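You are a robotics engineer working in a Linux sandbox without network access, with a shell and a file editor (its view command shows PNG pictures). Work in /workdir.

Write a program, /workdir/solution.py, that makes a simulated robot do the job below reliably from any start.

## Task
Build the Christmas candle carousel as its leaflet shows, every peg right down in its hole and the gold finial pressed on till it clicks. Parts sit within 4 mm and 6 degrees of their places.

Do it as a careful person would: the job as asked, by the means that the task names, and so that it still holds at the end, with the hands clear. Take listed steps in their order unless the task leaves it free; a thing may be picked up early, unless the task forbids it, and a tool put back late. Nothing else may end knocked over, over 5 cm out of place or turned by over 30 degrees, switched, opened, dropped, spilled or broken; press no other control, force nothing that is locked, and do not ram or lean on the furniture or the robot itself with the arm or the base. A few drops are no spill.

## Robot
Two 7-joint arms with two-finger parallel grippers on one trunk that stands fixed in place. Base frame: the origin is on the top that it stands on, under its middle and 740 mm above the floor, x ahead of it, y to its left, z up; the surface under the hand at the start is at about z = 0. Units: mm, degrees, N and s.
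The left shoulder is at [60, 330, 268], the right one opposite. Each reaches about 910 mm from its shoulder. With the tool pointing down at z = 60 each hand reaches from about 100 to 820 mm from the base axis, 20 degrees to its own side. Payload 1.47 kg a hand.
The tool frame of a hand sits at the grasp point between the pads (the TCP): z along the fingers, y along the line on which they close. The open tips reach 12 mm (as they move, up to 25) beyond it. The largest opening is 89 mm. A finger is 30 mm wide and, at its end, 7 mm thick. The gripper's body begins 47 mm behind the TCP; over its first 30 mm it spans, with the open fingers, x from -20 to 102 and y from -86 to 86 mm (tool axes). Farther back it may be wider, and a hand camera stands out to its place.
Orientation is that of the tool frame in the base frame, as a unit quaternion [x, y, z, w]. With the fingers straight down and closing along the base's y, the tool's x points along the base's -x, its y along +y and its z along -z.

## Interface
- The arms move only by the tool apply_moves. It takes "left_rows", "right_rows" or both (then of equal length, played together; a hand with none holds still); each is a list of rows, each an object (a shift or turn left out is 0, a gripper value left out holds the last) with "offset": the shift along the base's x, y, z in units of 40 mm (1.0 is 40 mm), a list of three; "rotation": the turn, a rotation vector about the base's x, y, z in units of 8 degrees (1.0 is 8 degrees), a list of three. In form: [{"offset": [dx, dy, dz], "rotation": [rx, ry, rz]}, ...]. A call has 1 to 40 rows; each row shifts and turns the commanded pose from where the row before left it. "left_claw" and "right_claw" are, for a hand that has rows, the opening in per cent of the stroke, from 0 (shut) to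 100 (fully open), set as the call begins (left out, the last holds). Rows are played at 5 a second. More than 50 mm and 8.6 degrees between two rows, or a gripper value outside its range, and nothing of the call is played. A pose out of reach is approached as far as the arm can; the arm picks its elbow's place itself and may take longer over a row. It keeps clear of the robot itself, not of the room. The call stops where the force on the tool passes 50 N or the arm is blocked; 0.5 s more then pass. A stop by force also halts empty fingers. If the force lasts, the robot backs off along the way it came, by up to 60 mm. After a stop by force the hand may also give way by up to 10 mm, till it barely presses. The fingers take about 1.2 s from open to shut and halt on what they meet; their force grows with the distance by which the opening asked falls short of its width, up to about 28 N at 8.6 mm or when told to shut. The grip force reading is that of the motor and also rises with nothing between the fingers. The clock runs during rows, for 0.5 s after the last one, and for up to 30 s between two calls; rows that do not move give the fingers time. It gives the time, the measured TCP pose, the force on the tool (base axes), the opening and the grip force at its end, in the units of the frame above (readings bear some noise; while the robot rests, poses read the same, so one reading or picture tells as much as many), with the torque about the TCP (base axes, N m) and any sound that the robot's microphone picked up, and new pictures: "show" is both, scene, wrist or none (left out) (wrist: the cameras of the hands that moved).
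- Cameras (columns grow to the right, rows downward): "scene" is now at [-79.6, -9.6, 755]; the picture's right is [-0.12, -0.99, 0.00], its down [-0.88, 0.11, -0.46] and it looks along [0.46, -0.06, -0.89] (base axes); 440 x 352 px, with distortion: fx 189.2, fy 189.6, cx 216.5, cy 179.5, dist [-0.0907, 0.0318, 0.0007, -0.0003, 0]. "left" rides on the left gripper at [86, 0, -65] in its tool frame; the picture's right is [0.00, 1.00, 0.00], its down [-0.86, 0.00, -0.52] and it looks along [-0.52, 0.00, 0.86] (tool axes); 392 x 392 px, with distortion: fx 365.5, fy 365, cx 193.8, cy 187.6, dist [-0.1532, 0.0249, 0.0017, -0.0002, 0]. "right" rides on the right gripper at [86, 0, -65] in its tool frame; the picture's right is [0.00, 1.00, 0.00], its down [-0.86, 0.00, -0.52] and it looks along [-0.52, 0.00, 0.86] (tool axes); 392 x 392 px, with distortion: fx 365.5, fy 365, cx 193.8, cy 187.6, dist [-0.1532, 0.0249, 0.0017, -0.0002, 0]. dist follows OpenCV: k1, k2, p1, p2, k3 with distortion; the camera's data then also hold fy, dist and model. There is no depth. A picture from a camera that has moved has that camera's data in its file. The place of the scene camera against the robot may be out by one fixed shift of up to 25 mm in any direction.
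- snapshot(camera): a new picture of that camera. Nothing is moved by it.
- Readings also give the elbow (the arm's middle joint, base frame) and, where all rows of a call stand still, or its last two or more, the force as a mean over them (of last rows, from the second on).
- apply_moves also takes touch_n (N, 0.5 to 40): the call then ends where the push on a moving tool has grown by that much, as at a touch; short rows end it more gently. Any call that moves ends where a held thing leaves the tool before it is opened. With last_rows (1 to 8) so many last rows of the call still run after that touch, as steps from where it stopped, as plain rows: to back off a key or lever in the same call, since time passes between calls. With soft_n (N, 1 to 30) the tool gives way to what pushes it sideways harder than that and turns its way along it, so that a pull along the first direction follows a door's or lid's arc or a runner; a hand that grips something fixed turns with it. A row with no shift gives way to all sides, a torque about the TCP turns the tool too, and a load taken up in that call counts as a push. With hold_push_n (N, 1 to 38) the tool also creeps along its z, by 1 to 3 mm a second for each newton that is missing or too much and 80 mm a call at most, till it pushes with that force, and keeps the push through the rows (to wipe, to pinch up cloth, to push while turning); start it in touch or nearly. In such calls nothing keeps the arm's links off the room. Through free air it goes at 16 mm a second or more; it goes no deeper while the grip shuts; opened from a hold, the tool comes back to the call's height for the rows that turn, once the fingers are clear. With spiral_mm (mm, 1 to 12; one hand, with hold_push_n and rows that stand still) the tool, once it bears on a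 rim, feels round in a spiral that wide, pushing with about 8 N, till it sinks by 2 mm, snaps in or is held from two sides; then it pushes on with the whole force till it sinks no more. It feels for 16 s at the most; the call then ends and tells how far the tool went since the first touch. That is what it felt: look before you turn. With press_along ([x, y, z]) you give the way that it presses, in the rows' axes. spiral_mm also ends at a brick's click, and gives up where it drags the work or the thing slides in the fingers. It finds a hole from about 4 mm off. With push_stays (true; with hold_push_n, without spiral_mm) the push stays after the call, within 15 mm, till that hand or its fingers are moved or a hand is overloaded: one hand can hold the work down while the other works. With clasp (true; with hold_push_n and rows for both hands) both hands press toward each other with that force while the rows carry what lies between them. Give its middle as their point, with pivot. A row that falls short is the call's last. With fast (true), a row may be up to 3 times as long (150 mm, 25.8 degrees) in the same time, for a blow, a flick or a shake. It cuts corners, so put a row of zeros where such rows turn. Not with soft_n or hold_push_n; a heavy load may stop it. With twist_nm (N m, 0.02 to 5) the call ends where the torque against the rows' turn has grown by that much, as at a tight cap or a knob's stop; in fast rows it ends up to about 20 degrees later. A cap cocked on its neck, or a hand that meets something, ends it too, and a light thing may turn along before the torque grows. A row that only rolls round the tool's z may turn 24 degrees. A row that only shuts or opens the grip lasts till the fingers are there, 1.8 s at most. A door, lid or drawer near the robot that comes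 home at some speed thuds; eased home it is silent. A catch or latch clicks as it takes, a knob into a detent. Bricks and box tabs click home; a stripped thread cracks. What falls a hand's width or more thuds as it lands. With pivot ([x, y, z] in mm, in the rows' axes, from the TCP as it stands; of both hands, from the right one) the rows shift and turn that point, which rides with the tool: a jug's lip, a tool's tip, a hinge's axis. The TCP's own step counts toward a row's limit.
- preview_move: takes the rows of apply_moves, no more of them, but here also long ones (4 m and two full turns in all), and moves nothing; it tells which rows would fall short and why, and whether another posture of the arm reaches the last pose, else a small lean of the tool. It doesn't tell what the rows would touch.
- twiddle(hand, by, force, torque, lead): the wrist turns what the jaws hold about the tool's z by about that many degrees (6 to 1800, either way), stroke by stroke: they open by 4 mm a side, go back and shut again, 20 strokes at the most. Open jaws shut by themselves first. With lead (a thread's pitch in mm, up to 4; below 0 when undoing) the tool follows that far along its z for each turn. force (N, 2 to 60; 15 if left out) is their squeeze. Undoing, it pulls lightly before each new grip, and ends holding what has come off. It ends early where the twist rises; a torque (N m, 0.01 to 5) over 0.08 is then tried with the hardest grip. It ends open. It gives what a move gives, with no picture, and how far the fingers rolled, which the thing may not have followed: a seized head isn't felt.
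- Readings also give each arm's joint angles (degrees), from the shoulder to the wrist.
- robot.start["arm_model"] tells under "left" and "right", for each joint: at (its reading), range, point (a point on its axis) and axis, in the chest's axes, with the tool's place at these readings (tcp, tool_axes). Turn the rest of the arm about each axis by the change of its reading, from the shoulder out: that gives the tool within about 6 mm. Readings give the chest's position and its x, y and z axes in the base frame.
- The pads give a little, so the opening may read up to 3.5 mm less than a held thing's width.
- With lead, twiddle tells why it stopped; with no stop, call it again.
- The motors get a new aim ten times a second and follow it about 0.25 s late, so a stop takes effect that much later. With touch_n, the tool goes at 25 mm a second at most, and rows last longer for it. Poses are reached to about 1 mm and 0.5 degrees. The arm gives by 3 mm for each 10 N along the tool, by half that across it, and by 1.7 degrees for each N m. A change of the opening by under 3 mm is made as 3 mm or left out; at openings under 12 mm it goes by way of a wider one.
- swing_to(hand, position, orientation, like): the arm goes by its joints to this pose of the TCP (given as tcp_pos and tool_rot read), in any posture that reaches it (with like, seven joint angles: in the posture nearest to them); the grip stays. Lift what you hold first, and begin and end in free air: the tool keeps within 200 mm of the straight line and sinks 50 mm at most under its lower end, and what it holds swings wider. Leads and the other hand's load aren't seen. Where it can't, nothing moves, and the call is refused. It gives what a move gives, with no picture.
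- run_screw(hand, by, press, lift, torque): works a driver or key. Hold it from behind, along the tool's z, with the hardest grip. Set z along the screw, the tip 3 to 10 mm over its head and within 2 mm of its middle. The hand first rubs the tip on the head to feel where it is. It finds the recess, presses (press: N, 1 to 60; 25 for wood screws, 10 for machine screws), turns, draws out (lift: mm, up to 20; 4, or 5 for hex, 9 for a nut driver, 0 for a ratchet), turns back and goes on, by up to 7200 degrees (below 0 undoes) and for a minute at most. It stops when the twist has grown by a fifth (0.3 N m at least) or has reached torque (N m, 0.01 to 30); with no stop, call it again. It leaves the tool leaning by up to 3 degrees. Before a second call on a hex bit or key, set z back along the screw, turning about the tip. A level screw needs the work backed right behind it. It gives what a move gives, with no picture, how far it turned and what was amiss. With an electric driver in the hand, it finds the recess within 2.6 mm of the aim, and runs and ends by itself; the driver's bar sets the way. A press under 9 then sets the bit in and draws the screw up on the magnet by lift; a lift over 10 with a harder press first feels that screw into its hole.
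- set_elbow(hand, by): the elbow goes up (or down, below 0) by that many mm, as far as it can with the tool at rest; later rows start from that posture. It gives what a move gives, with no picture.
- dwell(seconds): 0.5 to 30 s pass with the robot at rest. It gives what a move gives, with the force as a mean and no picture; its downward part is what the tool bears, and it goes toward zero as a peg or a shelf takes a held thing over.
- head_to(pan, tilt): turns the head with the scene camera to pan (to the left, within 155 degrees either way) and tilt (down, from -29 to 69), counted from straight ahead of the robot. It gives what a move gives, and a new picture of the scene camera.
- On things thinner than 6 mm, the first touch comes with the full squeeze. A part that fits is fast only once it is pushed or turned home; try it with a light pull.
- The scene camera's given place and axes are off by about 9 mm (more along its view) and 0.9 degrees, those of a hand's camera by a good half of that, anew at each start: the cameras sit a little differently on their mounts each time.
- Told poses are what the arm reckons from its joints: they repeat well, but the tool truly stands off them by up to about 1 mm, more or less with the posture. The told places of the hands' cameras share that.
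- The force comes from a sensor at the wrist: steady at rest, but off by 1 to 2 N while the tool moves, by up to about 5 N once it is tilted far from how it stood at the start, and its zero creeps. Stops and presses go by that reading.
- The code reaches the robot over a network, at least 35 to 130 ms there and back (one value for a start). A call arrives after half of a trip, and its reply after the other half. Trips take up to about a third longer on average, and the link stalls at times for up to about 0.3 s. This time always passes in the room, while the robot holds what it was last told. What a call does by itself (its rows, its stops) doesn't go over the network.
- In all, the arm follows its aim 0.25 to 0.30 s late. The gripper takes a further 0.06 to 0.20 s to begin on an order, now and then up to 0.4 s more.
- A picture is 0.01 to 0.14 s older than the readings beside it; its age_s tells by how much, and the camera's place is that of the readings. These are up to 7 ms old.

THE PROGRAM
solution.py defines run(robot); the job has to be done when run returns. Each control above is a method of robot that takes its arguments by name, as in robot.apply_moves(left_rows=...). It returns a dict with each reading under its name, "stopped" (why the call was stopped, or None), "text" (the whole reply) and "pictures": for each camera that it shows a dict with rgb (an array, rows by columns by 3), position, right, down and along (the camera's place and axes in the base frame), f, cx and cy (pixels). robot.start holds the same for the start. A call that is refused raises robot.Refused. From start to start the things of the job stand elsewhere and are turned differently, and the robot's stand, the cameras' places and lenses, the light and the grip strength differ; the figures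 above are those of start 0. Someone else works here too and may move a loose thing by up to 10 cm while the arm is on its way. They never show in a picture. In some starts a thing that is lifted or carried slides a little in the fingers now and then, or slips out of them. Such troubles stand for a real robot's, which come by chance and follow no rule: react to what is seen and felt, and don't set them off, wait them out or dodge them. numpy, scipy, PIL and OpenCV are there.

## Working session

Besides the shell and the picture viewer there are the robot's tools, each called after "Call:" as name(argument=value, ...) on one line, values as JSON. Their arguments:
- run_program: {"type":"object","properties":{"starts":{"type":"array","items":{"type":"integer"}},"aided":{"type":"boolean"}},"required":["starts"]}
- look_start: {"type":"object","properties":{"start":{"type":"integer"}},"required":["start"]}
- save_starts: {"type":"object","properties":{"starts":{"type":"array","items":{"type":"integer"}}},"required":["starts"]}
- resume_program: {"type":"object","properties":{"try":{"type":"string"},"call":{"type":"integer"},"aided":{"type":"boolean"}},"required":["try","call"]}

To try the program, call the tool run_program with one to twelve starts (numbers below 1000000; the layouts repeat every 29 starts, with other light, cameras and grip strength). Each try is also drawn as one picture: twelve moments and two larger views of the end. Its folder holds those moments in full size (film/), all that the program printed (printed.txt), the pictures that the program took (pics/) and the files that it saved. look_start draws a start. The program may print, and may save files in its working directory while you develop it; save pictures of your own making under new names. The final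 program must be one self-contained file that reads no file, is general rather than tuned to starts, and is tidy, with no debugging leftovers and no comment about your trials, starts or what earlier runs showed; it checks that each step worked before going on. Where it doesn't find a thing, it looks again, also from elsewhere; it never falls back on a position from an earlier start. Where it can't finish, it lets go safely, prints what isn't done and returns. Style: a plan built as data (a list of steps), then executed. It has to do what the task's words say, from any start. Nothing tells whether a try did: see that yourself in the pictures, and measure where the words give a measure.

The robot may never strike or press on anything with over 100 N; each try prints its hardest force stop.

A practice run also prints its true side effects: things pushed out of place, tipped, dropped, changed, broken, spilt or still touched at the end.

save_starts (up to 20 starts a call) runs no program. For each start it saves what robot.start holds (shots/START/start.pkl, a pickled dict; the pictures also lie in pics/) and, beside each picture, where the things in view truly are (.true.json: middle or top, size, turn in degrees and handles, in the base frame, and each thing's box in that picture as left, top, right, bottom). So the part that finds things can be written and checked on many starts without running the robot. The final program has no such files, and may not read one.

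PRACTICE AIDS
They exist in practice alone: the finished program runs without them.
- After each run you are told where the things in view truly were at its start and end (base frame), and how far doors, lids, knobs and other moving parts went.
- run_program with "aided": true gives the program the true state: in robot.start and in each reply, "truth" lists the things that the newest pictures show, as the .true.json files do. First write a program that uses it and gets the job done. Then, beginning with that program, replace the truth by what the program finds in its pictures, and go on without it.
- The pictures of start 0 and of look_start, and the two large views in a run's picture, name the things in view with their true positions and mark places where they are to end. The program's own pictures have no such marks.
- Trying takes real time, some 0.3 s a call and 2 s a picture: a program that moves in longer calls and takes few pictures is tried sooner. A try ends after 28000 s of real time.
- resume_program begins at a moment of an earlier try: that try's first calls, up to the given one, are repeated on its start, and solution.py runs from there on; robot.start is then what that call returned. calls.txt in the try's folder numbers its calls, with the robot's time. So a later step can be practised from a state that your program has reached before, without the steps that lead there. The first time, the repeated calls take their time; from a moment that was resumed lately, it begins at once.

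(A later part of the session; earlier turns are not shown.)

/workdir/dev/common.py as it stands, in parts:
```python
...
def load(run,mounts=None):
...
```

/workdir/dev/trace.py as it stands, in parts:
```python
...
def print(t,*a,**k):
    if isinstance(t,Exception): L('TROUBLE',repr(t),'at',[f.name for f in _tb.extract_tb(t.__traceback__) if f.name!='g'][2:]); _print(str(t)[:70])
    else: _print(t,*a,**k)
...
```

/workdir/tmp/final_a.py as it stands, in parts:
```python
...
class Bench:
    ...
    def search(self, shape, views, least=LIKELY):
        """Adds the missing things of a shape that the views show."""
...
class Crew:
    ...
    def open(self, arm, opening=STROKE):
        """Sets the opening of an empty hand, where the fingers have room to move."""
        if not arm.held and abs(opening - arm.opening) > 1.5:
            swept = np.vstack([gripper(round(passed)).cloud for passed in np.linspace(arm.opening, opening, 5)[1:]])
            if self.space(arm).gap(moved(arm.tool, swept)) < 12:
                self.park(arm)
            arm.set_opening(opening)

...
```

```bash
cd /workdir && cat src/80_builder.py
```

```text
# ---------------------------------------------------------------- building

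PATIENCE = 16
PROUD = 1.4
# Roll and pitch in which a vane may be laid down, with a cost. From the cheap ones it comes to rest with its peg down.
VANE_LAYS = {(-28, 12): 0, (-15, 11): 0.3, (0, 8): 0.8, (20, 4): 2, (35, 1): 3,
             (-82, -6): 12, (-100, -6): 13, (150, 0): 16}
# Where the fingertips press on a part, their opening, and the most force. They straddle the finial's spike.
PRESSES = {FINIAL: ((0, 0, 36), 8, 41), VANE: ((11, 0, 13), 0, 5)}


class Builder:
    """Carries out the steps of a plan."""

    def __init__(self, robot, plan):
        self.plan, self.bench = plan, Bench()
        self.crew = Crew(robot, self.bench)
        # A fit that the pictures leave undetermined raises a ValueError.
        self.troubles = (Trouble, robot.Refused, ValueError)
        self.actions = {Clear: self.clear, Insert: self.add_part, Press: self.press_home, Turn: self.line_up}
        self.inspected, self.left_poses, self.pressed, self.passed, self.goes = {}, [], set(), set(), Counter()
        self.surveys = self.pushes = self.setbacks = 0
        self.at_carousel = self.finished = False

    def left_of(self, step):
        if isinstance(step, Insert):
            return step.count - len(self.bench.built(step.shape))
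        if isinstance(step, Press):
            return INVENTORY[step.shape] - len(self.pressed.intersection(self.bench.built(step.shape)))
        return step not in self.passed

    def build(self):
        """Works till the carousel has been seen complete, or till many goes in a row have added nothing to it."""
        chore, fewest, idle = self.crew.rise, np.inf, 0
        while not self.finished and idle < PATIENCE:
            try:
                chore()
                chore, idle = self.proceed, idle + 1
            except self.troubles as trouble:
                print(trouble)
                chore, idle = self.recover, idle + (chore == self.recover)
            left = sum(self.left_of(step) for step in self.plan)
            if left < fewest:
                fewest, idle, self.setbacks = left, 0, 0
                for arm in self.crew.arms:
                    arm.tried.clear()

    def proceed(self):
        """Goes on with the first step that isn't done. Clearing and lining up don't hold up the rest for long."""
        steps = [step for step in self.plan
                 if self.left_of(step) and not (isinstance(step, (Clear, Turn)) and self.goes[step] >= 6)]
        if not self.crew.surveyed:
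            self.crew.first_survey()
        elif steps:
            self.advance(steps[0])
        else:
            self.finished = self.audit()

    def advance(self, step):
        """Does the next thing that the step needs, once nothing else is in a hand or lies loose on the carousel."""
        wanted = step.shape if isinstance(step, Insert) else None
        strays = [thing for thing in self.crew.held or self.bench.strays() if thing.shape is not wanted]
        self.goes[step] += 1
        if strays:
            self.put_aside(strays[0])
        else:
            self.actions[type(step)](step)

    def clear(self, step):
        base, = self.bench.of(BASE)
        room, parts = Thing(envelope(step.radius), base.pose), self.bench.of(*PARTS)
        spaces = [self.crew.space(arm, parts, [REST], [room]) for arm in self.crew.arms]
        for thing in self.bench.loose(*step.shapes):
            if norm(thing.centre - base.centre) < 300 and not any(can_take(space, thing, 50) for space in spaces):
                self.make_sure_of(thing)
                if self.relay(thing, turning_grasps) or self.relay(thing, makeshift_grasps):
                    return
        self.passed.add(step)

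    def add_part(self, step):
        """Takes a part and seats it, or lays it down so that it can be taken better."""
        things = self.crew.held or self.parts(step.shape)
        if self.crew.held and self.pushes >= 2 and self.relay(things[0], turning_grasps):
            return
        for (to_seat, to_turn), thing in product([(firm_grasps, turning_grasps), (makeshift_grasps,) * 2], things):
            self.make_sure_of(thing)
            if self.fit_in(thing, step, to_seat) or self.turn_over(thing) or self.relay(thing, to_turn):
                return
        if not self.crew.held:
            self.relocate(thing)
        self.put_aside(*self.crew.held or self.bench.neighbours(thing))

    def recover(self):
        """Brings the hands into free air, looks for what has been dropped, and checks what may have been jolted.

        Several setbacks in a row suggest that the mat isn't as it is thought to be, so it is then surveyed again.
        """
        self.setbacks += 1
        dropped = [arm.lost for arm in self.crew.arms if arm.lost]
        for thing in dropped:
            self.bench.write_off(thing)
        for arm in sorted(self.crew.arms, key=lambda one: bool(one.held)):
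            arm.lost = None
            with suppress(*self.troubles):
                self.crew.withdraw(arm)
        for thing in dropped:
            self.relocate(thing)
        if self.at_carousel:
            self.at_carousel = False
            self.audit()
        elif self.setbacks >= 3 and self.crew.surveyed and not self.crew.held:
            self.look_again()

    def leave(self):
        """Lays down what is still in a hand, and takes the arms to their rests."""
        for _ in range(3):
            with suppress(*self.troubles):
                for arm in self.crew.arms:
                    self.crew.withdraw(arm)
                for thing in self.crew.held:
                    self.put_aside(thing)
                return self.crew.park(*self.crew.arms)

    # ------------------------------------------------------------ choosing

    def parts(self, shape):
        """The loose parts of a shape. First come those that lie on something, then those that stand in a holder."""
        if not self.bench.loose(shape):
            self.look_again()
        if not self.bench.loose(shape):
            self.bench.dropped.setdefault(shape, np.zeros(3))
            raise Trouble(f"no {shape.name} is to be seen")
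        return sorted(self.bench.loose(shape),
                      key=lambda one: -one.merit - (0.3 if one.home else 0.6 if one.cloud[:, 2].min() > 10 else 0))

    def make_sure_of(self, thing):
        """Has a close look at a part that lies or is in doubt, before a grasp is chosen for it."""
        doubtful = thing.merit < SURE or not thing.home and thing.pose[2, 2] < 0.99
        if doubtful and thing not in self.inspected and thing not in self.crew.held:
            there, self.inspected[thing] = self.crew.inspect(thing)
            if not there or thing.merit < SURE and not thing.home:
                self.relocate(thing)
                raise Trouble(f"the {thing.shape.name} wasn't where it had been")
        if thing.lying and not thing.shape.period and thing not in self.crew.held:
            thing.pose = levelled(thing)

    def choose(self, thing, goals, above, grasps):
        """The best transfer of the thing to one of the goals, by the hand that holds it or else by either; or None."""
        holders, best = [arm for arm in self.crew.arms if arm.held], None
        choice = [Grasp(inv(arm.grip), arm.opening, 0) for arm in holders] or grasps(thing)
        shorts = (0, 2.5, 5) if thing.shape in (TREE, TOADSTOOL) or holders else (0,)
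        for arm in (holders or self.crew.arms) if choice and goals else ():
            space = self.crew.space(arm, [thing], [REST])
            best = best_transfer(space, thing, choice, goals, above, shorts, best.cost if best else np.inf) or best
        return best

    def free_spots(self, thing):
        """The three places on the mat with the most room for a thing. Tall things need a wider berth."""
        points = np.vstack([other.cloud for other in self.bench.obstacles + self.bench.reserved if other is not thing])
        spots = np.array([spot for spot in product(range(120, 520, 20), range(-520, 600, 20))
                          if -400 < spot[1] - self.bench.middle < 470], float)
        room = np.minimum(cKDTree(points[:, :2]).query(spots)[0], thing.shape.radius + 60)
        room += np.minimum(cKDTree(points[points[:, 2] > 70, :2]).query(spots)[0], 200) / 4
        room -= norm(spots - thing.centre[:2], axis=1) / 50
        for _ in range(3):
            yield spots[room.argmax()]
            room[norm(spots - spots[room.argmax()], axis=1) < 100] = -np.inf

    def free_places(self, thing, anyhow=False):
        """Poses on the mat in which the thing may be laid down, each after a cost for taking it again."""
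        shape, goals, retaking = thing.shape, [], {}
        spaces = [self.crew.space(arm, [thing], [REST], self.bench.reserved) for arm in self.crew.arms]
        lays = [(3 * rest, attitude, rest) for rest, attitude in enumerate(rests(shape))]
        if shape is VANE:
            lays = [(cost, turn("y", pitch) @ turn("x", roll), 0) for (roll, pitch), cost in VANE_LAYS.items()]
        if anyhow:
            lays.append((25, pose(axes=thing.pose[:3, :3]), -1))
        spots = enumerate(self.free_spots(thing))
        for (rank, spot), yaw, (cost, attitude, rest) in product(spots, range(0, 360, 30), lays):
            place, laid = shift(*spot) @ turn("z", yaw), shape.standing(attitude)
            resting = Thing(shape, place @ rests(shape)[rest])
            if spaces[0].gap(resting.cloud) > 15:
                if (rank, yaw, rest) not in retaking:
                    before = sum(np.less(apart(resting.pose, left), (80, 40)).all() for left in self.left_poses)
                    retaking[rank, yaw, rest] = 6 * before + min(unhandiness(space, resting) for space in spaces)
                goal = place @ shift(*-moved(laid, shape.centre)[:2]) @ laid
                goals.append((cost + rank + retaking[rank, yaw, rest], goal))
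        return goals

    # ------------------------------------------------------------ looking again

    def look_again(self):
        self.surveys, self.setbacks = self.surveys + 1, 0
        self.inspected.clear()
        self.crew.survey((40, -40, 0)[self.surveys % 3])

    def relocate(self, thing):
        """Looks for a thing that isn't where it was, first round that place and then everywhere."""
        self.bench.write_off(thing)
        self.bench.review(self.crew.look_round(thing.centre), self.crew.held, SURE)
        if self.bench.missing(thing.shape):
            self.look_again()

    def find_anew(self, thing):
        """Looks how a thing has come to rest."""
        _, views = self.crew.inspect(thing)
        self.bench.forget(thing)
        before = self.bench.of(thing.shape)
        self.bench.search(thing.shape, views, SURE)
        self.inspected.update({new: views for new in self.bench.of(thing.shape) if new not in before})
        if self.bench.of(thing.shape) == before:
            self.relocate(thing)

    def audit(self):
        """Looks the carousel over, and looks for the parts that have fallen out of it. Tells whether none has."""
        base, = self.bench.of(BASE)
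        views = self.crew.look_at_carousel()
        if not self.bench.register(self.bench.built(BASE, *ROTORS), views):
            self.bench.follow_base(base, self.crew.look_round(base.centre))
        fallen = self.bench.fallen(views)
        for part in fallen:
            self.bench.write_off(part)
        for part in fallen:
            if self.bench.missing(part.shape):
                self.relocate(part)
        for crown in self.bench.built(CROWN):
            if len(self.bench.built(PILLAR)) < 3 and not self.bench.riders(crown):
                crown.home = None
        return not fallen

    # ------------------------------------------------------------ taking and laying down

    def take(self, transfer, lift):
        arm = transfer.arm
        if not arm.held:
            self.get_hold(transfer, lift)
            self.note_held(arm, transfer.thing, transfer.grasp)
            in_a_hole = transfer.thing.shape in RODS and transfer.thing.pose[2, 2] > 0.7
            arm.glide(shift(*20 * (transfer.thing.pose[:3, 2] if in_a_hole else UP)) @ arm.tool, 4)
            arm.glide(shift(z=lift - 20) @ arm.tool, 15)

    def note_held(self, arm, thing, grasp):
        thing.home, arm.held, arm.grip, self.pushes = None, thing, inv(grasp.frame), 0

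    def get_hold(self, transfer, lift):
        arm, thing, grasp = transfer.arm, transfer.thing, transfer.grasp
        tool = thing.pose @ grasp.frame
        arm.tried.append(tool)
        self.crew.park(arm.other)
        self.crew.open(arm, min(STROKE, grasp.width + 2 * transfer.take_clearance))
        self.crew.go(arm, [tool @ shift(z=-BACK_OFF), tool, shift(z=lift) @ tool])
        self.last_look(arm, thing)
        self.shut_on(arm, thing, grasp)

    def shut_on(self, arm, thing, grasp):
        """Feels its way to the grasp from just before it, and checks that the fingers shut on the thing."""
        tool, opening = thing.pose @ grasp.frame, arm.opening
        arm.glide(tool @ shift(z=-BACK_OFF + 10), 10)
        touched = arm.glide(tool @ shift(z=-12), 5, touch_n=4) or arm.glide(tool, 3, touch_n=3)
        reached = apart(arm.tool, tool)[0] < (2.5 if touched else 5)
        if touched:
            arm.glide(arm.tool @ shift(z=-1.6))
        if reached:
            arm.set_opening(0)
        if not reached or not -6 < arm.opening - grasp.width < 3:
            arm.set_opening(opening)
            arm.glide(tool @ shift(z=-BACK_OFF), 8)
            thing.merit = LIKELY
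            raise Trouble(f"the fingers didn't {'shut on' if reached else 'get round'} the {thing.shape.name}")

    def turn_over(self, thing):
        """Takes a vane by its peg and passes it to the other hand. Tells whether there was a way to."""
        if thing.shape is not VANE:
            return False
        if not self.crew.held:
            transfer = self.choose(thing, [(0, shift(z=20 + HOVER) @ thing.pose)], 20 + HOVER, peg_grasps)
            if transfer:
                self.take(transfer, 20 + HOVER)
                self.turn_over(thing)
            return bool(transfer)
        hands = Handover(self.crew)
        grasp = hands.meet()
        if grasp:
            self.shut_on(hands.taker, thing, grasp)
            hands.giver.let_go(6)
            self.note_held(hands.taker, thing, grasp)
            hands.giver.glide(hands.giver.tool @ shift(z=-BACK_OFF), 6)
        return bool(grasp)

    def last_look(self, arm, thing):
        """Measures a thing with the hand that is about to take it."""
        planned, view, earlier = thing.pose, arm.look(), self.inspected.pop(thing, [])
        if self.bench.in_sight(thing, [view]):
            if not self.crew.confirm(thing, [view]):
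                self.relocate(thing)
                raise Trouble(f"the {thing.shape.name} wasn't where it had been")
            if max(apart(planned, thing.pose)) > 9:
                thing.merit = LIKELY
                raise Trouble(f"the {thing.shape.name} has shifted")
            if earlier:
                self.bench.align([thing], earlier)
                self.crew.confirm(thing, [view] + earlier)

    def lay_down(self, transfer):
        arm, thing = transfer.arm, transfer.thing
        tool = transfer.goal @ inv(arm.grip)
        self.crew.go(arm, [shift(z=20 + HOVER) @ tool, tool, tool @ shift(z=-BACK_OFF)])
        if not arm.glide(shift(z=12) @ tool, 5, touch_n=4):
            arm.glide(shift(z=transfer.short) @ tool, 2, touch_n=1.5)
        arm.let_go(transfer.leave_clearance)
        arm.glide(arm.tool @ shift(z=-BACK_OFF), 6)
        self.find_anew(thing)

    def relay(self, thing, grasps, anyhow=False):
        """Moves the thing to a free place on the mat, unlike those left before. Tells whether there was a way to."""
        self.left_poses.append(thing.pose)
        transfer = self.choose(thing, self.free_places(thing, anyhow), 20 + HOVER, grasps)
        if transfer:
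            self.take(transfer, 20 + HOVER)
            self.lay_down(transfer)
        return bool(transfer)

    def put_aside(self, *things):
        """Gets one of the things out of the way, the first that can be taken."""
        for grasps, thing in product((turning_grasps, makeshift_grasps), things):
            self.make_sure_of(thing)
            if self.relay(thing, grasps, anyhow=True):
                return
        self.look_again()
        raise Trouble("no hand has room for the next move")

    # ------------------------------------------------------------ work on the carousel

    def fit_in(self, thing, step, grasps):
        """Takes the thing to a free seat, and sets it in unless it has slid. Tells whether there was a way to."""
        parent, = self.bench.built(step.parent)
        seats = [(0, parent.pose @ seat @ turn("z", spin))
                 for seat in self.bench.free_seats(step) for spin in range(0, 360, step.shape.period or 15)]
        transfer = self.choose(thing, seats, step.entry + HOVER, grasps)
        if transfer:
            self.take(transfer, step.entry + HOVER)
            seating = Seating(self.crew, transfer, step)
            if seating.approach():
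                self.seat(seating)
        return bool(transfer)

    def seat(self, seating):
        """Sets a part in and checks it. A vane doesn't sink by its weight, so one that stands proud is pressed down."""
        part, clicks = seating.part, seating.arm.clicks
        self.at_carousel, self.pushes = True, self.pushes + 1
        seating.insert()
        felt = seating.height
        if seating.arm.clicks > clicks or part.shape is VANE and felt <= PROUD:
            self.pressed.add(part)
        seating.release()
        right = seating.looks_right()
        if part.shape is VANE and max(felt, off_its_hole(part)[2, 3]) > PROUD:
            self.pressed.discard(part)
            self.press_on(part)
            right = seating.looks_right()
        if not right:
            raise Trouble(f"the carousel looks wrong after setting the {part.shape.name}")
        self.at_carousel = False

    def line_up(self, step):
        """Takes hold of a part that sits in the one to be turned, and leads it round."""
        rotor, = self.bench.built(step.shape)
        if max(apart(rotor.pose, self.bench.lined_up(rotor))) < step.within:
            return self.passed.add(step)
        transfers = [self.choose(handle, [(0, handle.pose)], 10, firm_grasps)
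                     for handle in self.bench.built(*step.handles)]
        if not any(transfers):
            raise Trouble(f"no hand can get at the {rotor.shape.name}")
        transfer = min(filter(None, transfers), key=lambda one: one.cost)
        arm, self.at_carousel = transfer.arm, True
        self.get_hold(transfer, 10)
        try:
            for _ in range(3):
                seen = self.bench.register([rotor], [arm.look()])
                distance, angle = apart(rotor.pose, self.bench.lined_up(rotor))
                if not seen or distance > 20 or max(distance, angle) < 0.6 * step.within:
                    break
                arm.glide(self.bench.lined_up(rotor) @ inv(rotor.pose) @ arm.tool, 1.5, touch_n=3)
        finally:
            arm.let_go(transfer.take_clearance)
        arm.glide(arm.tool @ shift(z=-BACK_OFF), 6)
        self.at_carousel = not self.bench.register([rotor], [arm.look()])
        if self.at_carousel:
            raise Trouble(f"the {rotor.shape.name} isn't as it was")
        if abs(self.bench.twist(rotor)) < step.within and apart(rotor.pose, self.bench.lined_up(rotor))[0] < 3.5:
            self.passed.add(step)

    def press_home(self, step):
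        part = next(one for one in self.bench.built(step.shape) if one not in self.pressed)
        self.at_carousel = True
        if not self.press_on(part):
            raise Trouble(f"the {part.shape.name} didn't go home")
        self.at_carousel = False

    def presser(self, part):
        """The arm and the tool pose that are handiest for pressing on a part."""
        (spot, opening, _), ways = PRESSES[part.shape], []
        for arm in self.crew.arms:
            space = self.crew.space(arm, [part], [REST])
            for spin in range(0, 360, 30):
                tool = part.pose @ shift(*spot) @ turn("z", spin) @ DOWN @ shift(z=-fingertip(opening))
                gap = space.box_gaps(tool, gripper_boxes(opening, opening), 5).min()
                if gap > 2:
                    cost = awkwardness(arm, tool, opening) + apart(arm.tool, tool)[1] / 180 - gap / 2
                    ways.append((cost, space, tool))
        for _, space, tool in sorted(ways, key=lambda way: way[0]):
            if space.postures([shift(z=BACK_OFF) @ tool, tool]):
                return space.arm, tool
        raise Trouble(f"no hand can get over the {part.shape.name}")

    def press_on(self, part):
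        """Presses a part that sits on its seat down from above. Tells whether it is home: the finial has to click."""
        (spot, opening, force), (arm, tool) = PRESSES[part.shape], self.presser(part)
        arm.tried.append(tool)
        self.crew.open(arm, opening)
        self.crew.go(arm, [shift(z=BACK_OFF) @ tool, tool])
        planned = part.pose
        self.bench.refit(part, [arm.look()], (1.5, 1.5, 0.3, 0.3, 0.3, 0.01))
        tool = shift(*moved(part.pose, spot) - moved(planned, spot)) @ tool
        arm.glide(shift(z=18) @ tool, 8)
        arm.settle(shift(z=15) @ tool, 0.6)
        arm.glide(shift(z=-4) @ tool, 2, touch_n=3)
        if apart(arm.tool, tool)[0] < LET_GO_BELOW[part.shape] and (arm.press(force) or part.shape is VANE):
            self.pressed.add(part)
        arm.glide(shift(z=BACK_OFF) @ tool, 6)
        return part in self.pressed


def run(robot):
    builder = Builder(robot, PLAN)
    builder.build()
    builder.leave()
    undone = [str(step) for step in PLAN if builder.left_of(step)] + ["the last check"] * (not builder.finished)
    print("not done: " + ", ".join(undone) if undone else "the carousel is built")
```

```bash
cd /workdir && python3 - <<'E'
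import json,glob,re,numpy as np
calls=[l.split() for l in open('runs/034_start22/calls.txt')]
print(calls[20:30])
pics={}
for f in sorted(glob.glob('runs/034_start22/pics/*.json')):
    m=re.search(r'(\d+)_(\w+)\.json',f); pics.setdefault(int(m[1]),[]).append((m[2],json.load(open(f))))
print(sorted(pics)[-5:])
# compact call sequence
s=''
for c in calls:
    n=int(c[0]); k={'apply_moves':'a','preview_move':'p','swing_to':'S'}.get(c[3],'?')
    s+=k
    if n in pics:
        for h,d in pics[n]:
            print(n,c[1],re.sub(r'(.)\1{2,}',lambda m:m[1]+str(len(m[0])),s),h[0],np.round(d['position']).astype(int).tolist()); s=''
E
```

```text
[['21', '19.4', 's', 'preview_move'], ['22', '21.4', 's', 'apply_moves'], ['23', '22.2', 's', 'apply_moves'], ['24', '22.3', 's', 'preview_move'], ['25', '22.3', 's', 'preview_move'], ['26', '25.4', 's', 'apply_moves'], ['27', '26.1', 's', 'apply_moves'], ['28', '26.2', 's', 'preview_move'], ['29', '26.3', 's', 'preview_move'], ['30', '29.3', 's', 'apply_moves']]
[1608, 1611, 1616, 1625, 1633]
21 19.4 aap4SSp3Sp5Sapp l [274, 0, 520]
26 25.4 aappa l [220, -129, 325]
31 30.1 appaa l [272, -240, 325]
35 30.4 p4 l [384, -187, 325]
44 38.3 ppSappaap l [195, -347, 379]
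49 41.2 paapp l [282, -54, 512]
53 43.7 ppSa l [236, 129, 528]
60 49.1 ppaap3 l [283, 215, 512]
64 51.7 pSpp l [133, 523, 525]
78 61.6 p3Sappaappaap r [273, -163, 519]
82 65.7 paap r [219, -193, 324]
87 65.9 p5 r [272, -83, 323]
91 70.5 Sapp r [384, -136, 324]
100 76.3 aappaap3 r [193, 23, 379]
105 79.3 pSapp r [282, -242, 511]
109 114.9 a3p r [234, -129, 527]
116 119.8 p3SSpa r [283, -477, 511]
120 125.9 a4 r [134, -522, 524]
130 135.4 aappapappa r [119, 118, 168]
143 143.1 ap10SS r [247, -96, 179]
147 146.6 pa3 r [246, -97, 156]
163 171.1 a9p3aSSa l [495, -110, 177]
174 178.4 p6SSpap r [249, -96, 200]
175 179.2 a l [495, -110, 177]
196 193.6 a6p7aSpapapp r [512, -395, 168]
216 218.2 apaap5SSpa8 r [284, -210, 180]
223 224.7 a3p4 r [282, -211, 156]
234 233.4 p3aSSap4 l [255, 86, 130]
243 240.1 p3aSpapa r [281, -212, 198]
244 241.0 a l [255, 86, 130]
269 260.8 a5p7aSpapappapaap r [560, -502, 168]
289 285.2 p4SSpa12p r [375, -263, 180]
296 290.0 p5aS r [381, -261, 156]
306 295.7 Sap7a l [110, -136, 128]
316 308.1 Spapa6 r [382, -262, 198]
317 309.1 a l [110, -136, 128]
341 325.0 p7aSpapappaap5SS r [312, -505, 152]
361 350.2 pa11p7a r [364, -155, 165]
366 356.5 SSapp r [364, -153, 143]
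376 368.4 apa7p l [91, -73, 181]
385 372.7 p5Spap r [382, -150, 183]
386 373.5 a l [91, -73, 181]
403 384.6 ppaap10Spa r [368, -335, 238]
421 407.8 a10p6SS r [481, -163, 230]
425 410.6 appa r [481, -163, 205]
439 421.1 pa7p6 l [237, -11, 190]
448 427.2 Spapappap r [496, -166, 243]
449 429.0 a l [237, -11, 190]
463 443.1 ap5Spa6 r [467, -294, 263]
481 463.8 a6p6Sappap r [332, -71, 251]
487 472.5 a6 r [332, -66, 229]
496 478.9 appapappa l [309, 113, 133]
506 487.9 ap5SSpa r [331, -67, 269]
507 488.7 a l [309, 113, 133]
521 509.2 a10p4 r [436, -307, 238]
532 517.0 ppaSSap5 r [368, -196, 230]
536 521.4 pSpa r [368, -195, 207]
547 531.7 pa7p3 l [79, -128, 135]
556 537.2 p3Spapap r [383, -186, 243]
557 537.3 p l [79, -128, 135]
579 563.1 apaap5Sa9p3 r [317, -447, 200]
596 572.9 p3Sap7aSpap r [279, -154, 191]
602 581.8 a6 r [279, -156, 167]
610 583.8 ap7 l [388, 132, 117]
617 589.4 aSpappa r [275, -165, 200]
618 589.4 p l [388, 132, 117]
640 616.8 aap5Spa10p3 r [479, -503, 178]
657 628.9 p4aSSap7aS r [395, -325, 170]
663 634.8 Spapaa r [397, -328, 144]
672 643.2 a5p4 l [453, -58, 173]
680 647.2 p3aSpap r [403, -341, 182]
681 648.0 a l [453, -58, 173]
706 673.5 ppapaap5SSpa11 r [418, -338, 222]
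726 684.8 ap7aSSap7a r [164, -138, 215]
732 692.7 Spa4 r [160, -138, 194]
742 697.5 a3p7 l [85, 50, 129]
752 705.8 aSpapappaa r [177, -149, 228]
753 708.4 p l [85, 50, 129]
775 729.0 p9SSpa10 r [486, -549, 166]
794 744.0 ap5aSap6Spap r [334, -82, 291]
798 750.1 a4 r [333, -82, 268]
814 765.3 a3ppapappapaapp l [81, -99, 233]
822 773.1 p3SSpaa r [332, -84, 306]
823 774.8 a l [80, -98, 233]
842 805.0 a10p7aS r [462, -249, 290]
854 814.7 Sap6SSpa r [312, -78, 420]
860 824.6 a6 r [308, -76, 396]
870 831.8 ppapappapa l [170, 61, 293]
881 842.5 ap5Spa3 r [309, -75, 327]
882 843.5 a l [170, 61, 293]
903 863.6 a8p7aSp4 r [216, 131, 129]
914 873.2 ppSap6S r [402, -178, 324]
921 879.5 aap5 r [402, -178, 303]
930 892.7 pSSpa5 l [357, 50, 302]
939 897.3 a3p6 r [418, -180, 319]
940 900.2 S l [357, 50, 302]
957 916.2 Spapappapaap5S l [304, 125, 227]
965 927.7 a8 l [385, 345, 174]
977 937.6 a4p6Sp l [302, 227, 187]
996 960.7 papa15p l [185, -119, 278]
1002 966.0 p4Sa l [186, -119, 260]
1009 975.2 ppapa3 r [301, -386, 304]
1019 983.2 a5p5 l [142, -103, 278]
1020 983.3 p r [301, -386, 304]
1033 995.4 Spapappapaapp r [313, -247, 405]
1059 1022.5 p3Sa10p6Sap4 l [502, 145, 160]
1078 1041.5 ppaSSpapa7p4 l [408, -75, 334]
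1084 1046.1 p3aSp l [408, -71, 311]
1091 1051.2 apappaa r [278, -349, 301]
1099 1064.2 p6aS l [420, -61, 345]
1100 1066.3 S r [278, -349, 301]
1122 1098.4 Sa9pS3ap5SS l [296, 89, 181]
1141 1117.2 ap6Saappapa5 l [313, -209, 357]
1145 1120.3 aapp l [312, -208, 339]
1156 1127.3 p5aSpapa r [510, -63, 302]
1163 1137.2 ppaap3 l [313, -211, 371]
1164 1137.2 p r [510, -63, 302]
1178 1155.1 p4SSa8 l [328, 444, 172]
1186 1160.6 a3p5 l [255, 171, 171]
1192 1165.4 paSp3 l [338, 304, 97]
1211 1183.6 ppSSap6SSpa3pp l [193, -246, 338]
1215 1183.8 p4 l [193, -246, 316]
1227 1199.2 paSpapa6 r [480, -134, 304]
1236 1202.9 aap7 l [179, -251, 350]
1237 1204.3 a r [480, -134, 304]
1253 1218.3 Spapappaap5Sa r [476, -379, 170]
1264 1233.6 a9pp r [560, -157, 223]
1278 1242.3 p5aSp6S r [649, -338, 154]
1299 1263.6 Spaap7aSSpa3ppa r [361, -184, 336]
1303 1268.2 pa3 r [362, -181, 314]
1310 1275.8 a5pp l [316, 69, 303]
1318 1286.1 p5aSS r [380, -182, 346]
1319 1286.1 p l [316, 69, 303]
1339 1307.1 apappapaap5Sa5 l [546, 254, 224]
1352 1320.9 a5p6Sa l [627, 480, 170]
1358 1321.3 p6 l [528, 446, 155]
1380 1342.8 paSpapa7p7aS l [234, -136, 334]
1386 1345.6 papapp l [231, -140, 312]
1393 1354.9 aap5 r [338, -400, 304]
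1401 1357.0 p8 l [216, -133, 340]
1402 1357.0 p r [338, -400, 304]
1423 1371.5 p11SSpaap3aS l [371, -3, 187]
1443 1384.6 Sp6aS3appaap4 l [315, -280, 360]
1447 1391.1 pSSa l [314, -282, 336]
1494 1421.1 p6Sp5SSpapappapaap21aS r [61, 6, 366]
1498 1426.0 Spaa r [100, -301, 412]
1506 1438.8 a8 r [376, -441, 366]
1524 1455.9 a3p5SSppapa4 l [323, -276, 362]
1530 1464.2 a6 l [324, -279, 337]
1558 1500.2 ap6Spa12ppaap3 r [94, -146, 304]
1567 1507.8 p3SSap3 l [323, -277, 376]
1568 1507.8 p r [94, -146, 304]
```

View /workdir/runs/034_start22/pics/000_scene.png

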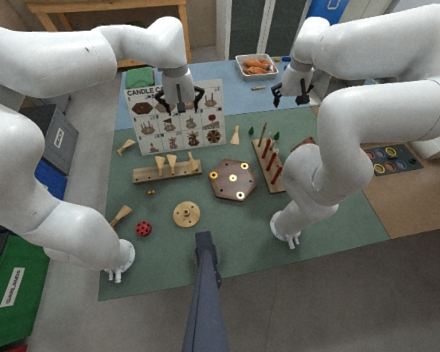

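```bash
cd /workdir && sed -n 1375,1450p runs/034_start22/calls.txt | awk '{printf "%s:%s:%s  ", $1,$2,substr($4,1,1)} NR%8==0{print ""}'; echo; tail -3 runs/034_start22/calls.txt; ls runs/034_start22/film; cat src/40_bench.py | sed -n 1,80p
```

```text
1375:1337.4:p  1376:1337.5:p  1377:1337.5:p  1378:1338.2:p  1379:1339.7:a  1380:1342.8:s  1381:1342.8:p  1382:1344.0:a  
1383:1344.0:p  1384:1344.8:a  1385:1345.6:p  1386:1345.6:p  1387:1347.4:a  1388:1348.2:a  1389:1354.7:p  1390:1354.7:p  
1391:1354.8:p  1392:1354.8:p  1393:1354.9:p  1394:1355.4:p  1395:1355.4:p  1396:1355.5:p  1397:1355.5:p  1398:1355.6:p  
1399:1356.9:p  1400:1356.9:p  1401:1357.0:p  1402:1357.0:p  1403:1357.1:p  1404:1357.8:p  1405:1357.8:p  1406:1357.9:p  
1407:1357.9:p  1408:1358.0:p  1409:1358.6:p  1410:1358.6:p  1411:1358.7:p  1412:1358.7:p  1413:1358.8:p  1414:1361.9:s  
1415:1364.8:s  1416:1364.9:p  1417:1367.0:a  1418:1368.8:a  1419:1369.0:p  1420:1369.0:p  1421:1369.2:p  1422:1370.0:a  
1423:1371.5:s  1424:1372.9:s  1425:1373.1:p  1426:1373.2:p  1427:1373.2:p  1428:1373.2:p  1429:1373.3:p  1430:1373.5:p  
1431:1374.3:a  1432:1376.2:s  1433:1378.1:s  1434:1380.0:s  1435:1380.8:a  1436:1381.0:p  1437:1381.0:p  1438:1383.5:a  
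1439:1384.3:a  1440:1384.5:p  1441:1384.5:p  1442:1384.5:p  1443:1384.6:p  1444:1384.6:p  1445:1387.5:s  1446:1390.2:s  
1447:1391.1:a  1448:1393.2:p  1449:1393.2:p  1450:1393.2:p  
1577 1517.3 s preview_move
1578 1517.3 s preview_move
1579 1520.8 s swing_to
00_0s.png
01_37s.png
02_115s.png
03_163s.png
04_256s.png
05_353s.png
06_544s.png
07_746s.png
08_927s.png
09_1084s.png
10_1336s.png
11_1521s.png


# ---------------------------------------------------------------- what stands where

# How many there are of each, with those first that help to tell the later ones.
INVENTORY = {BASE: 1, STAND: 1, RACK: 1, LEAFLET: 1, TURNTABLE: 1, CROWN: 1, HUB: 1, TOADSTOOL: 1, TREE: 2, FINIAL: 1,
             VANE: 6, PILLAR: 3, CANDLE: 3, SPINDLE: 1}
# How far a part may shift and turn in its seat.
PLAY = {BASE: (3, 3, 0.2, 0.1, 0.1, 1.5), TURNTABLE: (1.5, 1.5, 0.3, 0.3, 0.3, 5), CROWN: (1.5, 1.5, 0.4, 0.3, 0.3, 1),
        SPINDLE: (0.5, 0.5, 0.5, 0.3, 0.3, 0.01), HUB: (1.3, 1.3, 0.5, 1, 1, 5), PILLAR: (0.7, 0.7, 0.3, 1, 1, 0.01)}
ANY_PLAY = (1.5, 1.5, 3, 3, 3, 3)
ROTORS = (TURNTABLE, HUB)
VANE_DROOP = shift(z=0.6) @ turn("y", 2)


def holes_for(shape, holder):
    """The poses in which a shape goes into the holder."""
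    holes = [seat for step in INSERTS if (step.shape, step.parent) == (shape, holder.shape) for seat in step.seats]
    return [holder.pose @ hole for hole in holes or STORED[shape][1]]


def in_its_hole(thing):
    """The pose in which the thing sits straight and right down in its hole. What turns freely keeps its turn."""
    hole = min(holes_for(thing.shape, thing.home), key=lambda one: apart(one, thing.pose)[0])
    if thing.shape in ROTORS:
        return hole @ turn("z", bearing((inv(hole) @ thing.pose)[:, 0]))
    if (thing.shape, thing.home.shape) == (VANE, HUB):
        return hole @ VANE_DROOP
    return nearest_twin(thing.shape, hole, thing.pose)


def at_rest(thing, heights):
    """The pose that is most like the thing's own, of those in which it rests at one of the heights."""
    up, lowest = thing.pose[2, :3], thing.cloud[:, 2].min()
    rest = min(rests(thing.shape),
               key=lambda one: norm(one[2, :3] - up) if thing.shape is VANE else abs(one[2, 2] - up[2]))
    axis = 0 if thing.shape is VANE or rest[2, 2] > 0.99 else 2
    place = shift(*thing.centre[:2], min(heights, key=lambda height: abs(height - lowest)))
    return place @ turn("z", bearing(thing.pose[:, axis]) - bearing(rest[:, axis])) @ rest


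class Bench:
    """The things on the mat, as far as the pictures have shown them."""

    def __init__(self):
        self.things, self.dropped = [], {}
        self.fixtures = [Thing(POST, np.eye(4))] + [Thing(COLUMN, shift(60, 330 * side)) for side in SIDE.values()]

    def of(self, *shapes):
        return [thing for shape in shapes for thing in self.things if thing.shape is shape]

    def missing(self, shape):
        return INVENTORY[shape] - len(self.of(shape))

    def riders(self, thing):
        """What sits in the thing, and what sits in that."""
        return [rider for one in self.things if one.home is thing for rider in (one, *self.riders(one))]

    def turning_with(self, thing):
        """What sits in a part that turns freely, and so shows how that is turned."""
        return self.riders(thing) if thing.shape in ROTORS else []

    def twist(self, rotor):
        """How far a part that turns freely is out of line with the base."""
        base, = self.of(BASE)
        return wrap(bearing((inv(base.pose) @ rotor.pose)[:, 0]), rotor.shape.period)

    def lined_up(self, rotor):
        """The pose in which a part that turns freely is in line with the base and over its middle.

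        The hub gets there as the spindle sways about its foot.
        """
        base, = self.of(BASE)
        aside = (base.pose - rotor.pose)[:3, 3] * (1, 1, 0)
        sway = np.degrees(np.cross(UP, aside) / apart(rotor.pose, rotor.home.pose)[0]) * (rotor.shape is HUB)
        return nudged(rotor.pose @ turn("z", -self.twist(rotor)), np.r_[aside, sway])

    def built(self, *shapes):
        """The parts of these shapes that are in the carousel."""
        carousel = [part for base in self.of(BASE) for part in (base, *self.riders(base))]
```

```bash
cd /workdir && python3 - <<'E'
import json,glob,re,numpy as np
calls=[l.split() for l in open('runs/034_start22/calls.txt')]
T=np.array([0]+[float(c[1]) for c in calls]); K=' '+''.join(c[3][0] for c in calls)
pics={}
for f in sorted(glob.glob('runs/034_start22/pics/*.json')):
    m=re.search(r'(\d+)_(\w+)\.json',f)
    if int(m[1]): pics[int(m[1])]=(m[2],json.load(open(f)))
N=sorted(pics)
# DP on offset
OFF=range(-80,90); cost={k:abs(k)*0.3 for k in OFF}; back=[]
for n in N:
    new={};b={}
    for k in OFF:
        i=n-k
        c=5 if not(1<=i<len(K)) or K[i]!='a' else (0 if 0.7<T[i]-T[i-1]<1.0 else 1)
        j=min(OFF,key=lambda j:cost[j]+(0.3+0.1*(k-j) if k>j else 0 if k==j else 9*(j-k))); new[k]=c+cost[j]+(0.3+0.1*(k-j) if k>j else 0 if k==j else 9*(j-k)); b[k]=j
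    cost=new; back.append(b)
k=min(cost,key=cost.get); print(cost[k]); out=[]
for n,b in zip(N[::-1],back[::-1]): out.append((n,k)); k=b[k]
out=out[::-1]
print([(n,k) for (n,k),(m,j) in zip(out[1:],out) if k!=j])
last=0
for n,k in out:
    i=n-k
    if n>1375: print(n,i,T[i],re.sub(r'(.)\1{2,}',lambda m:m[1]+str(len(m[0])),K[last+1:i+1]),pics[n][0][0],np.round(pics[n][1]['position']).astype(int).tolist())
    last=i
E
```

```text
29.899999999999974
[(26, 3), (31, 4), (44, 5), (49, 6), (60, 7), (78, 9), (87, 10), (100, 11), (105, 12), (116, 13), (147, 16), (163, 17), (174, 19), (196, 21), (216, 22), (223, 23), (234, 24), (244, 25), (289, 27), (296, 28), (317, 29), (361, 31), (366, 32), (386, 34), (421, 35), (449, 36), (481, 37), (507, 39), (547, 40), (579, 41), (610, 42), (640, 43), (681, 44), (726, 45), (753, 46), (814, 47), (854, 48), (882, 49), (921, 50), (977, 51), (1020, 52), (1078, 53), (1122, 54), (1178, 55), (1227, 56), (1299, 57), (1380, 58), (1443, 59), (1558, 60), (1606, 61)]
1380 1322 1288.0 a7p7asspapa l [234, -136, 334]
1386 1328 1291.9 ppapaa l [231, -140, 312]
1393 1335 1300.5 p5sa r [338, -400, 304]
1401 1343 1313.8 a8 l [216, -133, 340]
1402 1344 1314.6 a r [338, -400, 304]
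1423 1365 1327.5 p6sap7aspapa l [371, -3, 187]
1443 1384 1344.8 a6p7aspapa l [315, -280, 360]
1447 1388 1348.2 ppaa l [314, -282, 336]
1494 1435 1380.8 p25sspaap3assp6as3a r [61, 6, 366]
1498 1439 1384.3 ppaa r [100, -301, 412]
1506 1447 1391.1 p5ssa r [376, -441, 366]
1524 1465 1401.9 p6sp5sspapa l [323, -276, 362]
1530 1471 1406.4 ppapaa l [324, -279, 337]
1558 1498 1426.0 p21asspaa r [94, -146, 304]
1567 1507 1439.6 a9 l [323, -277, 376]
1568 1508 1440.5 a r [94, -146, 304]
1581 1521 1450.6 ap5ssppapa r [225, -167, 380]
1589 1529 1463.4 a8 l [319, 415, 504]
1590 1530 1464.2 a r [225, -168, 380]
1600 1540 1479.2 ap6spa r [342, -89, 382]
1606 1545 1486.5 a5 r [346, -91, 318]
1608 1547 1488.8 aa r [350, -95, 318]
1611 1550 1494.0 a3 r [349, -94, 382]
1616 1555 1500.0 appaa r [63, 6, 370]
1625 1564 1507.5 p6ssa r [61, -328, 370]
1633 1572 1514.9 p4s3a r [374, -445, 371]
```

```bash
cd /workdir && cat > solution.py <<'E'
def run(robot):
    s=robot.start
    print(s.get('stopped'))
    for k in s:
        if any(w in k for w in('joint angles','tcp_pos','tool_rot','elbow','_force')): print(k,s[k])
    robot.snapshot(camera='scene')
    for pan,tilt in((-50,55),(-100,45)):
        robot.head_to(pan=pan,tilt=tilt)
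E
```

```text
(no output)
```

Call:
resume_program(try="034_start22", call=1417)

```text
start 22: the program ran to its end; ended at 1370 s after 3 calls; force stops 0; side effects: xc vane4 is still touched; xc vane5 is still touched; picture: runs/035_start22/film.png
truly, at the start (base frame, mm): carousel base middle [301.0, -164.0, 21.0], turned -81.0 degrees; round turntable middle [180.0, 55.0, 17.0], turned 44.0 degrees; fir tree middle [500.0, -441.0, 32.0], turned 41.0 degrees; fir tree middle [554.0, -320.0, 32.0], turned 68.0 degrees; turned pillar middle [250.0, -334.0, 79.0], turned -90.0 degrees; turned pillar middle [320.0, -334.0, 79.0], turned -90.0 degrees; turned pillar middle [390.0, -334.0, 79.0], turned -90.0 degrees; candle middle [430.0, -386.0, 46.0], turned -90.0 degrees; candle middle [480.0, -386.0, 46.0], turned -90.0 degrees; three-cornered crown middle [408.0, -567.0, 13.0], turned -4.0 degrees; long spindle middle [460.0, -334.0, 95.0], turned -90.0 degrees; fan hub middle [148.0, 229.0, 12.0], turned -71.0 degrees; fan vane middle [583.0, 323.0, 8.0], turned -38.0 degrees; fan vane middle [212.0, 328.0, 8.0], turned -40.0 degrees; fan vane middle [417.0, 147.0, 28.0], turned 0.0 degrees; fan vane middle [417.0, 93.0, 28.0], turned 0.0 degrees
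truly, at the end (base frame, mm): carousel base middle [301.0, -164.0, 21.0], turned -81.0 degrees; turned pillar middle [378.0, -152.0, 84.0], turned -97.0 degrees; candle middle [216.0, -177.0, 51.0], turned -51.0 degrees; three-cornered crown middle [288.0, -149.0, 154.0], turned 38.0 degrees; fan hub middle [300.0, -163.0, 202.0], turned -20.0 degrees; fan vane middle [364.0, -185.0, 216.0], turned -20.0 degrees; fan vane middle [248.0, -206.0, 214.0], turned -140.0 degrees; fan vane middle [352.0, -118.0, 214.0], turned 40.0 degrees; fan vane middle [288.0, -95.0, 212.0], turned 100.0 degrees; fan vane middle [308.0, -229.0, 246.0], turned -82.0 degrees; fan vane middle [236.0, -139.0, 212.0], turned 160.0 degrees; finial middle [300.0, -162.0, 236.0], turned 161.0 degrees; drilled parts block middle [355.0, -360.0, 11.0], turned 0.0 degrees; vane rack middle [393.0, 120.0, 13.0], turned -90.0 degrees; leaflet middle [613.0, 30.0, 133.0], turned -90.0 degrees
stopped in row 3 (right hand): the arm was blocked (upper arm on something outside); the commanded pose is now the measured one
left_tcp_pos [302.9, -197.4, 269.6]
left_tool_rot [0.754, -0.657, 0.013, 0.002]
left_force [0.3, 0.1, -0.3]
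left_finger_force 27.5
left_joint angles [63.6, 19.5, 2.2, 85.3, -1.2, 73.8, -16.1]
left_elbow [124.1, 197.2, 526.8]
right_tcp_pos [210.0, -255.3, 377.9]
right_tool_rot [-0.252, 0.934, 0.069, 0.245]
right_force [-0.4, -0.6, -0.9]
right_finger_force 0.0
right_joint angles [-116.0, -89.9, -0.7, 137.2, 35.5, 153.5, 63.1]
right_elbow [188.0, -66.0, 321.0]
```

```bash
cd /workdir && cp tmp/final_a.py solution.py && ls runs/035_start22/pics runs/035_start22/film && python3 - <<'E'
import cv2,glob,numpy as np
fs=sorted(glob.glob('runs/035_start22/pics/*scene.png'))[-3:]
print(fs)
ims=[cv2.resize(cv2.imread(f),None,fx=1.5,fy=1.5,interpolation=cv2.INTER_CUBIC) for f in fs[:2]]
cv2.imwrite('tmp/blk.png',np.hstack(ims))
E
```

```text
runs/035_start22/film:
00_0s.png
01_49s.png
02_115s.png
03_184s.png
04_256s.png
05_394s.png
06_544s.png
07_789s.png
08_927s.png
09_1144s.png
10_1336s.png
11_1370s.png

runs/035_start22/pics:
1478_scene.json
1478_scene.png
1479_scene.json
1479_scene.png
1480_scene.json
1480_scene.png
['runs/035_start22/pics/1478_scene.png', 'runs/035_start22/pics/1479_scene.png', 'runs/035_start22/pics/1480_scene.png']
```

View /workdir/tmp/blk.png

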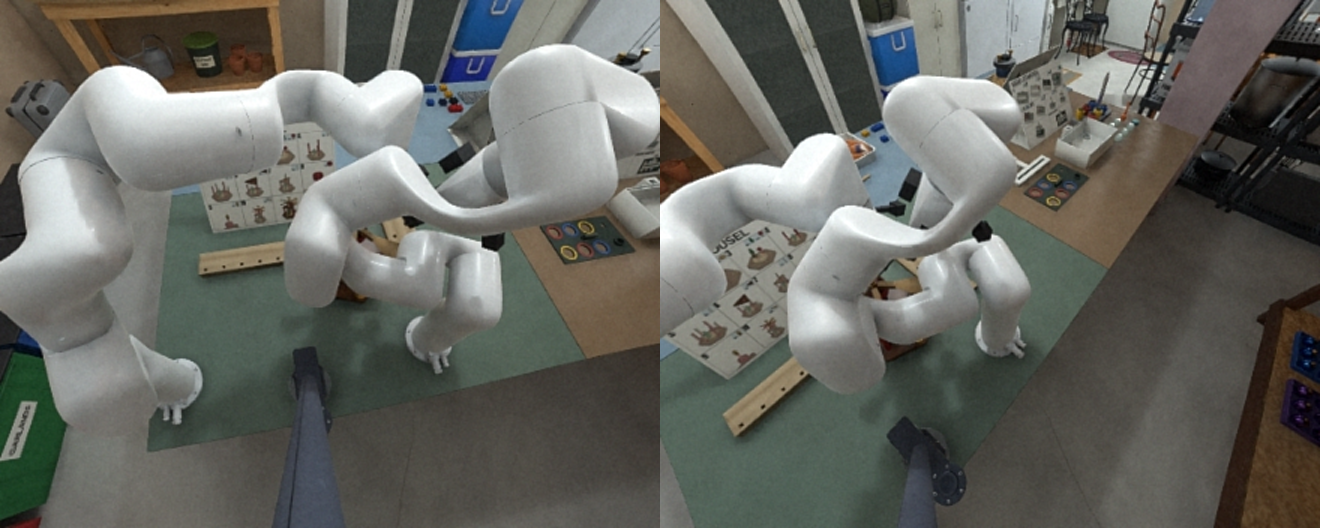

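```bash
cd /workdir && cat dev/common.py | head -60; grep -n "COLUMN\b" -A2 src/20_shapes.py | head; cat dev/ed.py
```

```text
import pickle,time,glob,sys,json,os
sys.path.insert(0,'/workdir/dev')
from mont import mont
for _f in sorted(glob.glob('/workdir/src/*.py')): exec(compile(open(_f).read(),_f,'exec'))
np.set_printoptions(precision=2,suppress=True,linewidth=170)
def toolpose(read,h): return pose(read[h+'_tcp_pos'],Rotation.from_quat(read[h+'_tool_rot']).as_matrix())
def load(run,mounts=None):
    P=pickle.load(open(f'/workdir/runs/{run}/pics.pkl','rb')); V={}
    if mounts is None:
        cal=pickle.load(open('/workdir/tmp/cal0.pkl','rb')); mounts={h:motion(cal[h[0].upper()]) for h in HANDS}; mounts['scene']=np.eye(4)
    for k,p in P.items():
        h=p.get('hand') or ('right' if k.startswith(('baseR','cr','rack')) else 'left')
        v=View(p,mounts[h]); v.hand=h; v.read=p.get('read')
        if h!='scene':
            v.tool=toolpose(v.read,h) if v.read else v.told@inv(CAMERA)
            v.in_front=[Thing(fingers(round(v.read[h+'_gripper_width']) if v.read else 89),v.tool)]
        V[k]=v
    return V,mounts
def draw(v,things,size=400,crop=True,others=(),gamma=.8,pad=10,more=(),raw=False):
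    uv=[v.pixels(outline(v,t.shape,t.pose,[o for o in list(others)+list(things) if o is not t])[0]) for t in things]
    al=np.vstack(uv+[np.zeros((0,2))])
    if crop and len(al): lo,hi=al.min(0),al.max(0); c=(lo+hi)/2; h=(hi-lo).max()/2+pad
    else: c=v.middle; h=v.size.max()/2-14
    sc=size/2/h*(1 if v.size[0]!=v.size[1] else -1)
    A=np.array([[sc,0,size/2-sc*c[0]],[0,sc,size/2-sc*c[1]]])
    im=(255*(cv2.warpAffine(v.image,A,(size,size),flags=cv2.INTER_CUBIC).clip(0,255)/255)**gamma).astype(np.uint8)
    uv+=[v.pixels(outline(v,t.shape,t.pose,[o for o in more if o is not t])[0]) for t in more if t not in things]
    if raw: return im
    for u,col in zip(uv,[(0,255,255),(255,0,255),(0,255,0),(80,120,255)]*20):
        for p in u@A[:,:2].T+A[:,2]: cv2.circle(im,(int(p[0]*16),int(p[1]*16)),12,col,-1,cv2.LINE_AA,4)
    return im
def show(ims,cols=4,labels=None,out='/workdir/tmp/a.png'): mont(ims,out,cols,1,labels)
def desc(T): return np.r_[T[:3,3],Rotation.from_matrix(T[:3,:3]).as_euler('ZYX',degrees=True)].round(1)
NAMES={'carousel base':BASE,'round turntable':TURNTABLE,'toadstool':TOADSTOOL,'fir tree':TREE,'turned pillar':PILLAR,'candle':CANDLE,'three-cornered crown':CROWN,'long spindle':SPINDLE,'fan hub':HUB,'fan vane':VANE}
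def truth(start):
    T={}
    for f in glob.glob(f'/workdir/shots/{start}/pics/*.true.json'):
        for t in json.load(open(f))['things']: T[(t['name'],tuple(t['centre']))]=t
    out=[]
    for t in T.values():
        s=NAMES.get(t['name'])
        if s and t['tilt']<3: out.append(Thing(s,shift(*t['centre'])@turn('z',t['yaw'])@shift(*-s.centre)))
    return out
def fit(S,P,vs,spread,others=(),hinge=None): return fitted(Thing(S,P),vs,spread,others,hinge)
def sup(v,S,F,o=()): return edge_support(v,Thing(S,F),o)[0]
SH={s.name:s for s in list(globals().values()) if isinstance(s,Shape)}
def stream(f):
    out=[]; f=open(f,'rb')
    while True:
        try: out.append(pickle.load(f))
        except Exception: return out
def mkthings(rec):
    T=[Thing(SH[n],p.copy(),None,m) for n,p,h,m in rec['things']]
    for t,(n,p,h,m) in zip(T,rec['things']): t.home=None if h is None else T[h]
    return T
class FakeRobot:
    class Refused(Exception): pass
    def __init__(s,read): s.start=read
    def preview_move(s,**k): return dict(text="every row is in reach")
def mkbuilder(rec):
209:COLUMN = Shape(
210-    "column", 360,
211-    [Solid("white", lathe((29.5, 61), (33, 67.5), (39, 69.5), (88, 69.5), corners=48) + (15, 0, 0)),
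import glob
def rep(old,new,count=1):
    hits=[(f,open(f).read()) for f in sorted(glob.glob('/workdir/src/*.py'))+['/workdir/dev/trace.py'] if old in open(f).read()]
    n=sum(s.count(old) for _,s in hits)
    assert n==count or (count is None and n), (n,old)
    for f,s in hits: open(f,'w').write(s.replace(old,new))
def between(a,b,new):
    hits=[f for f in sorted(glob.glob('/workdir/src/*.py')) if a in open(f).read()]; assert len(hits)==1,(hits,a)
    s=open(hits[0]).read(); assert s.count(a)==1,a; i=s.index(a); j=s.index(b,i+1) if b else len(s); open(hits[0],'w').write(s[:i]+new+s[j:])
```

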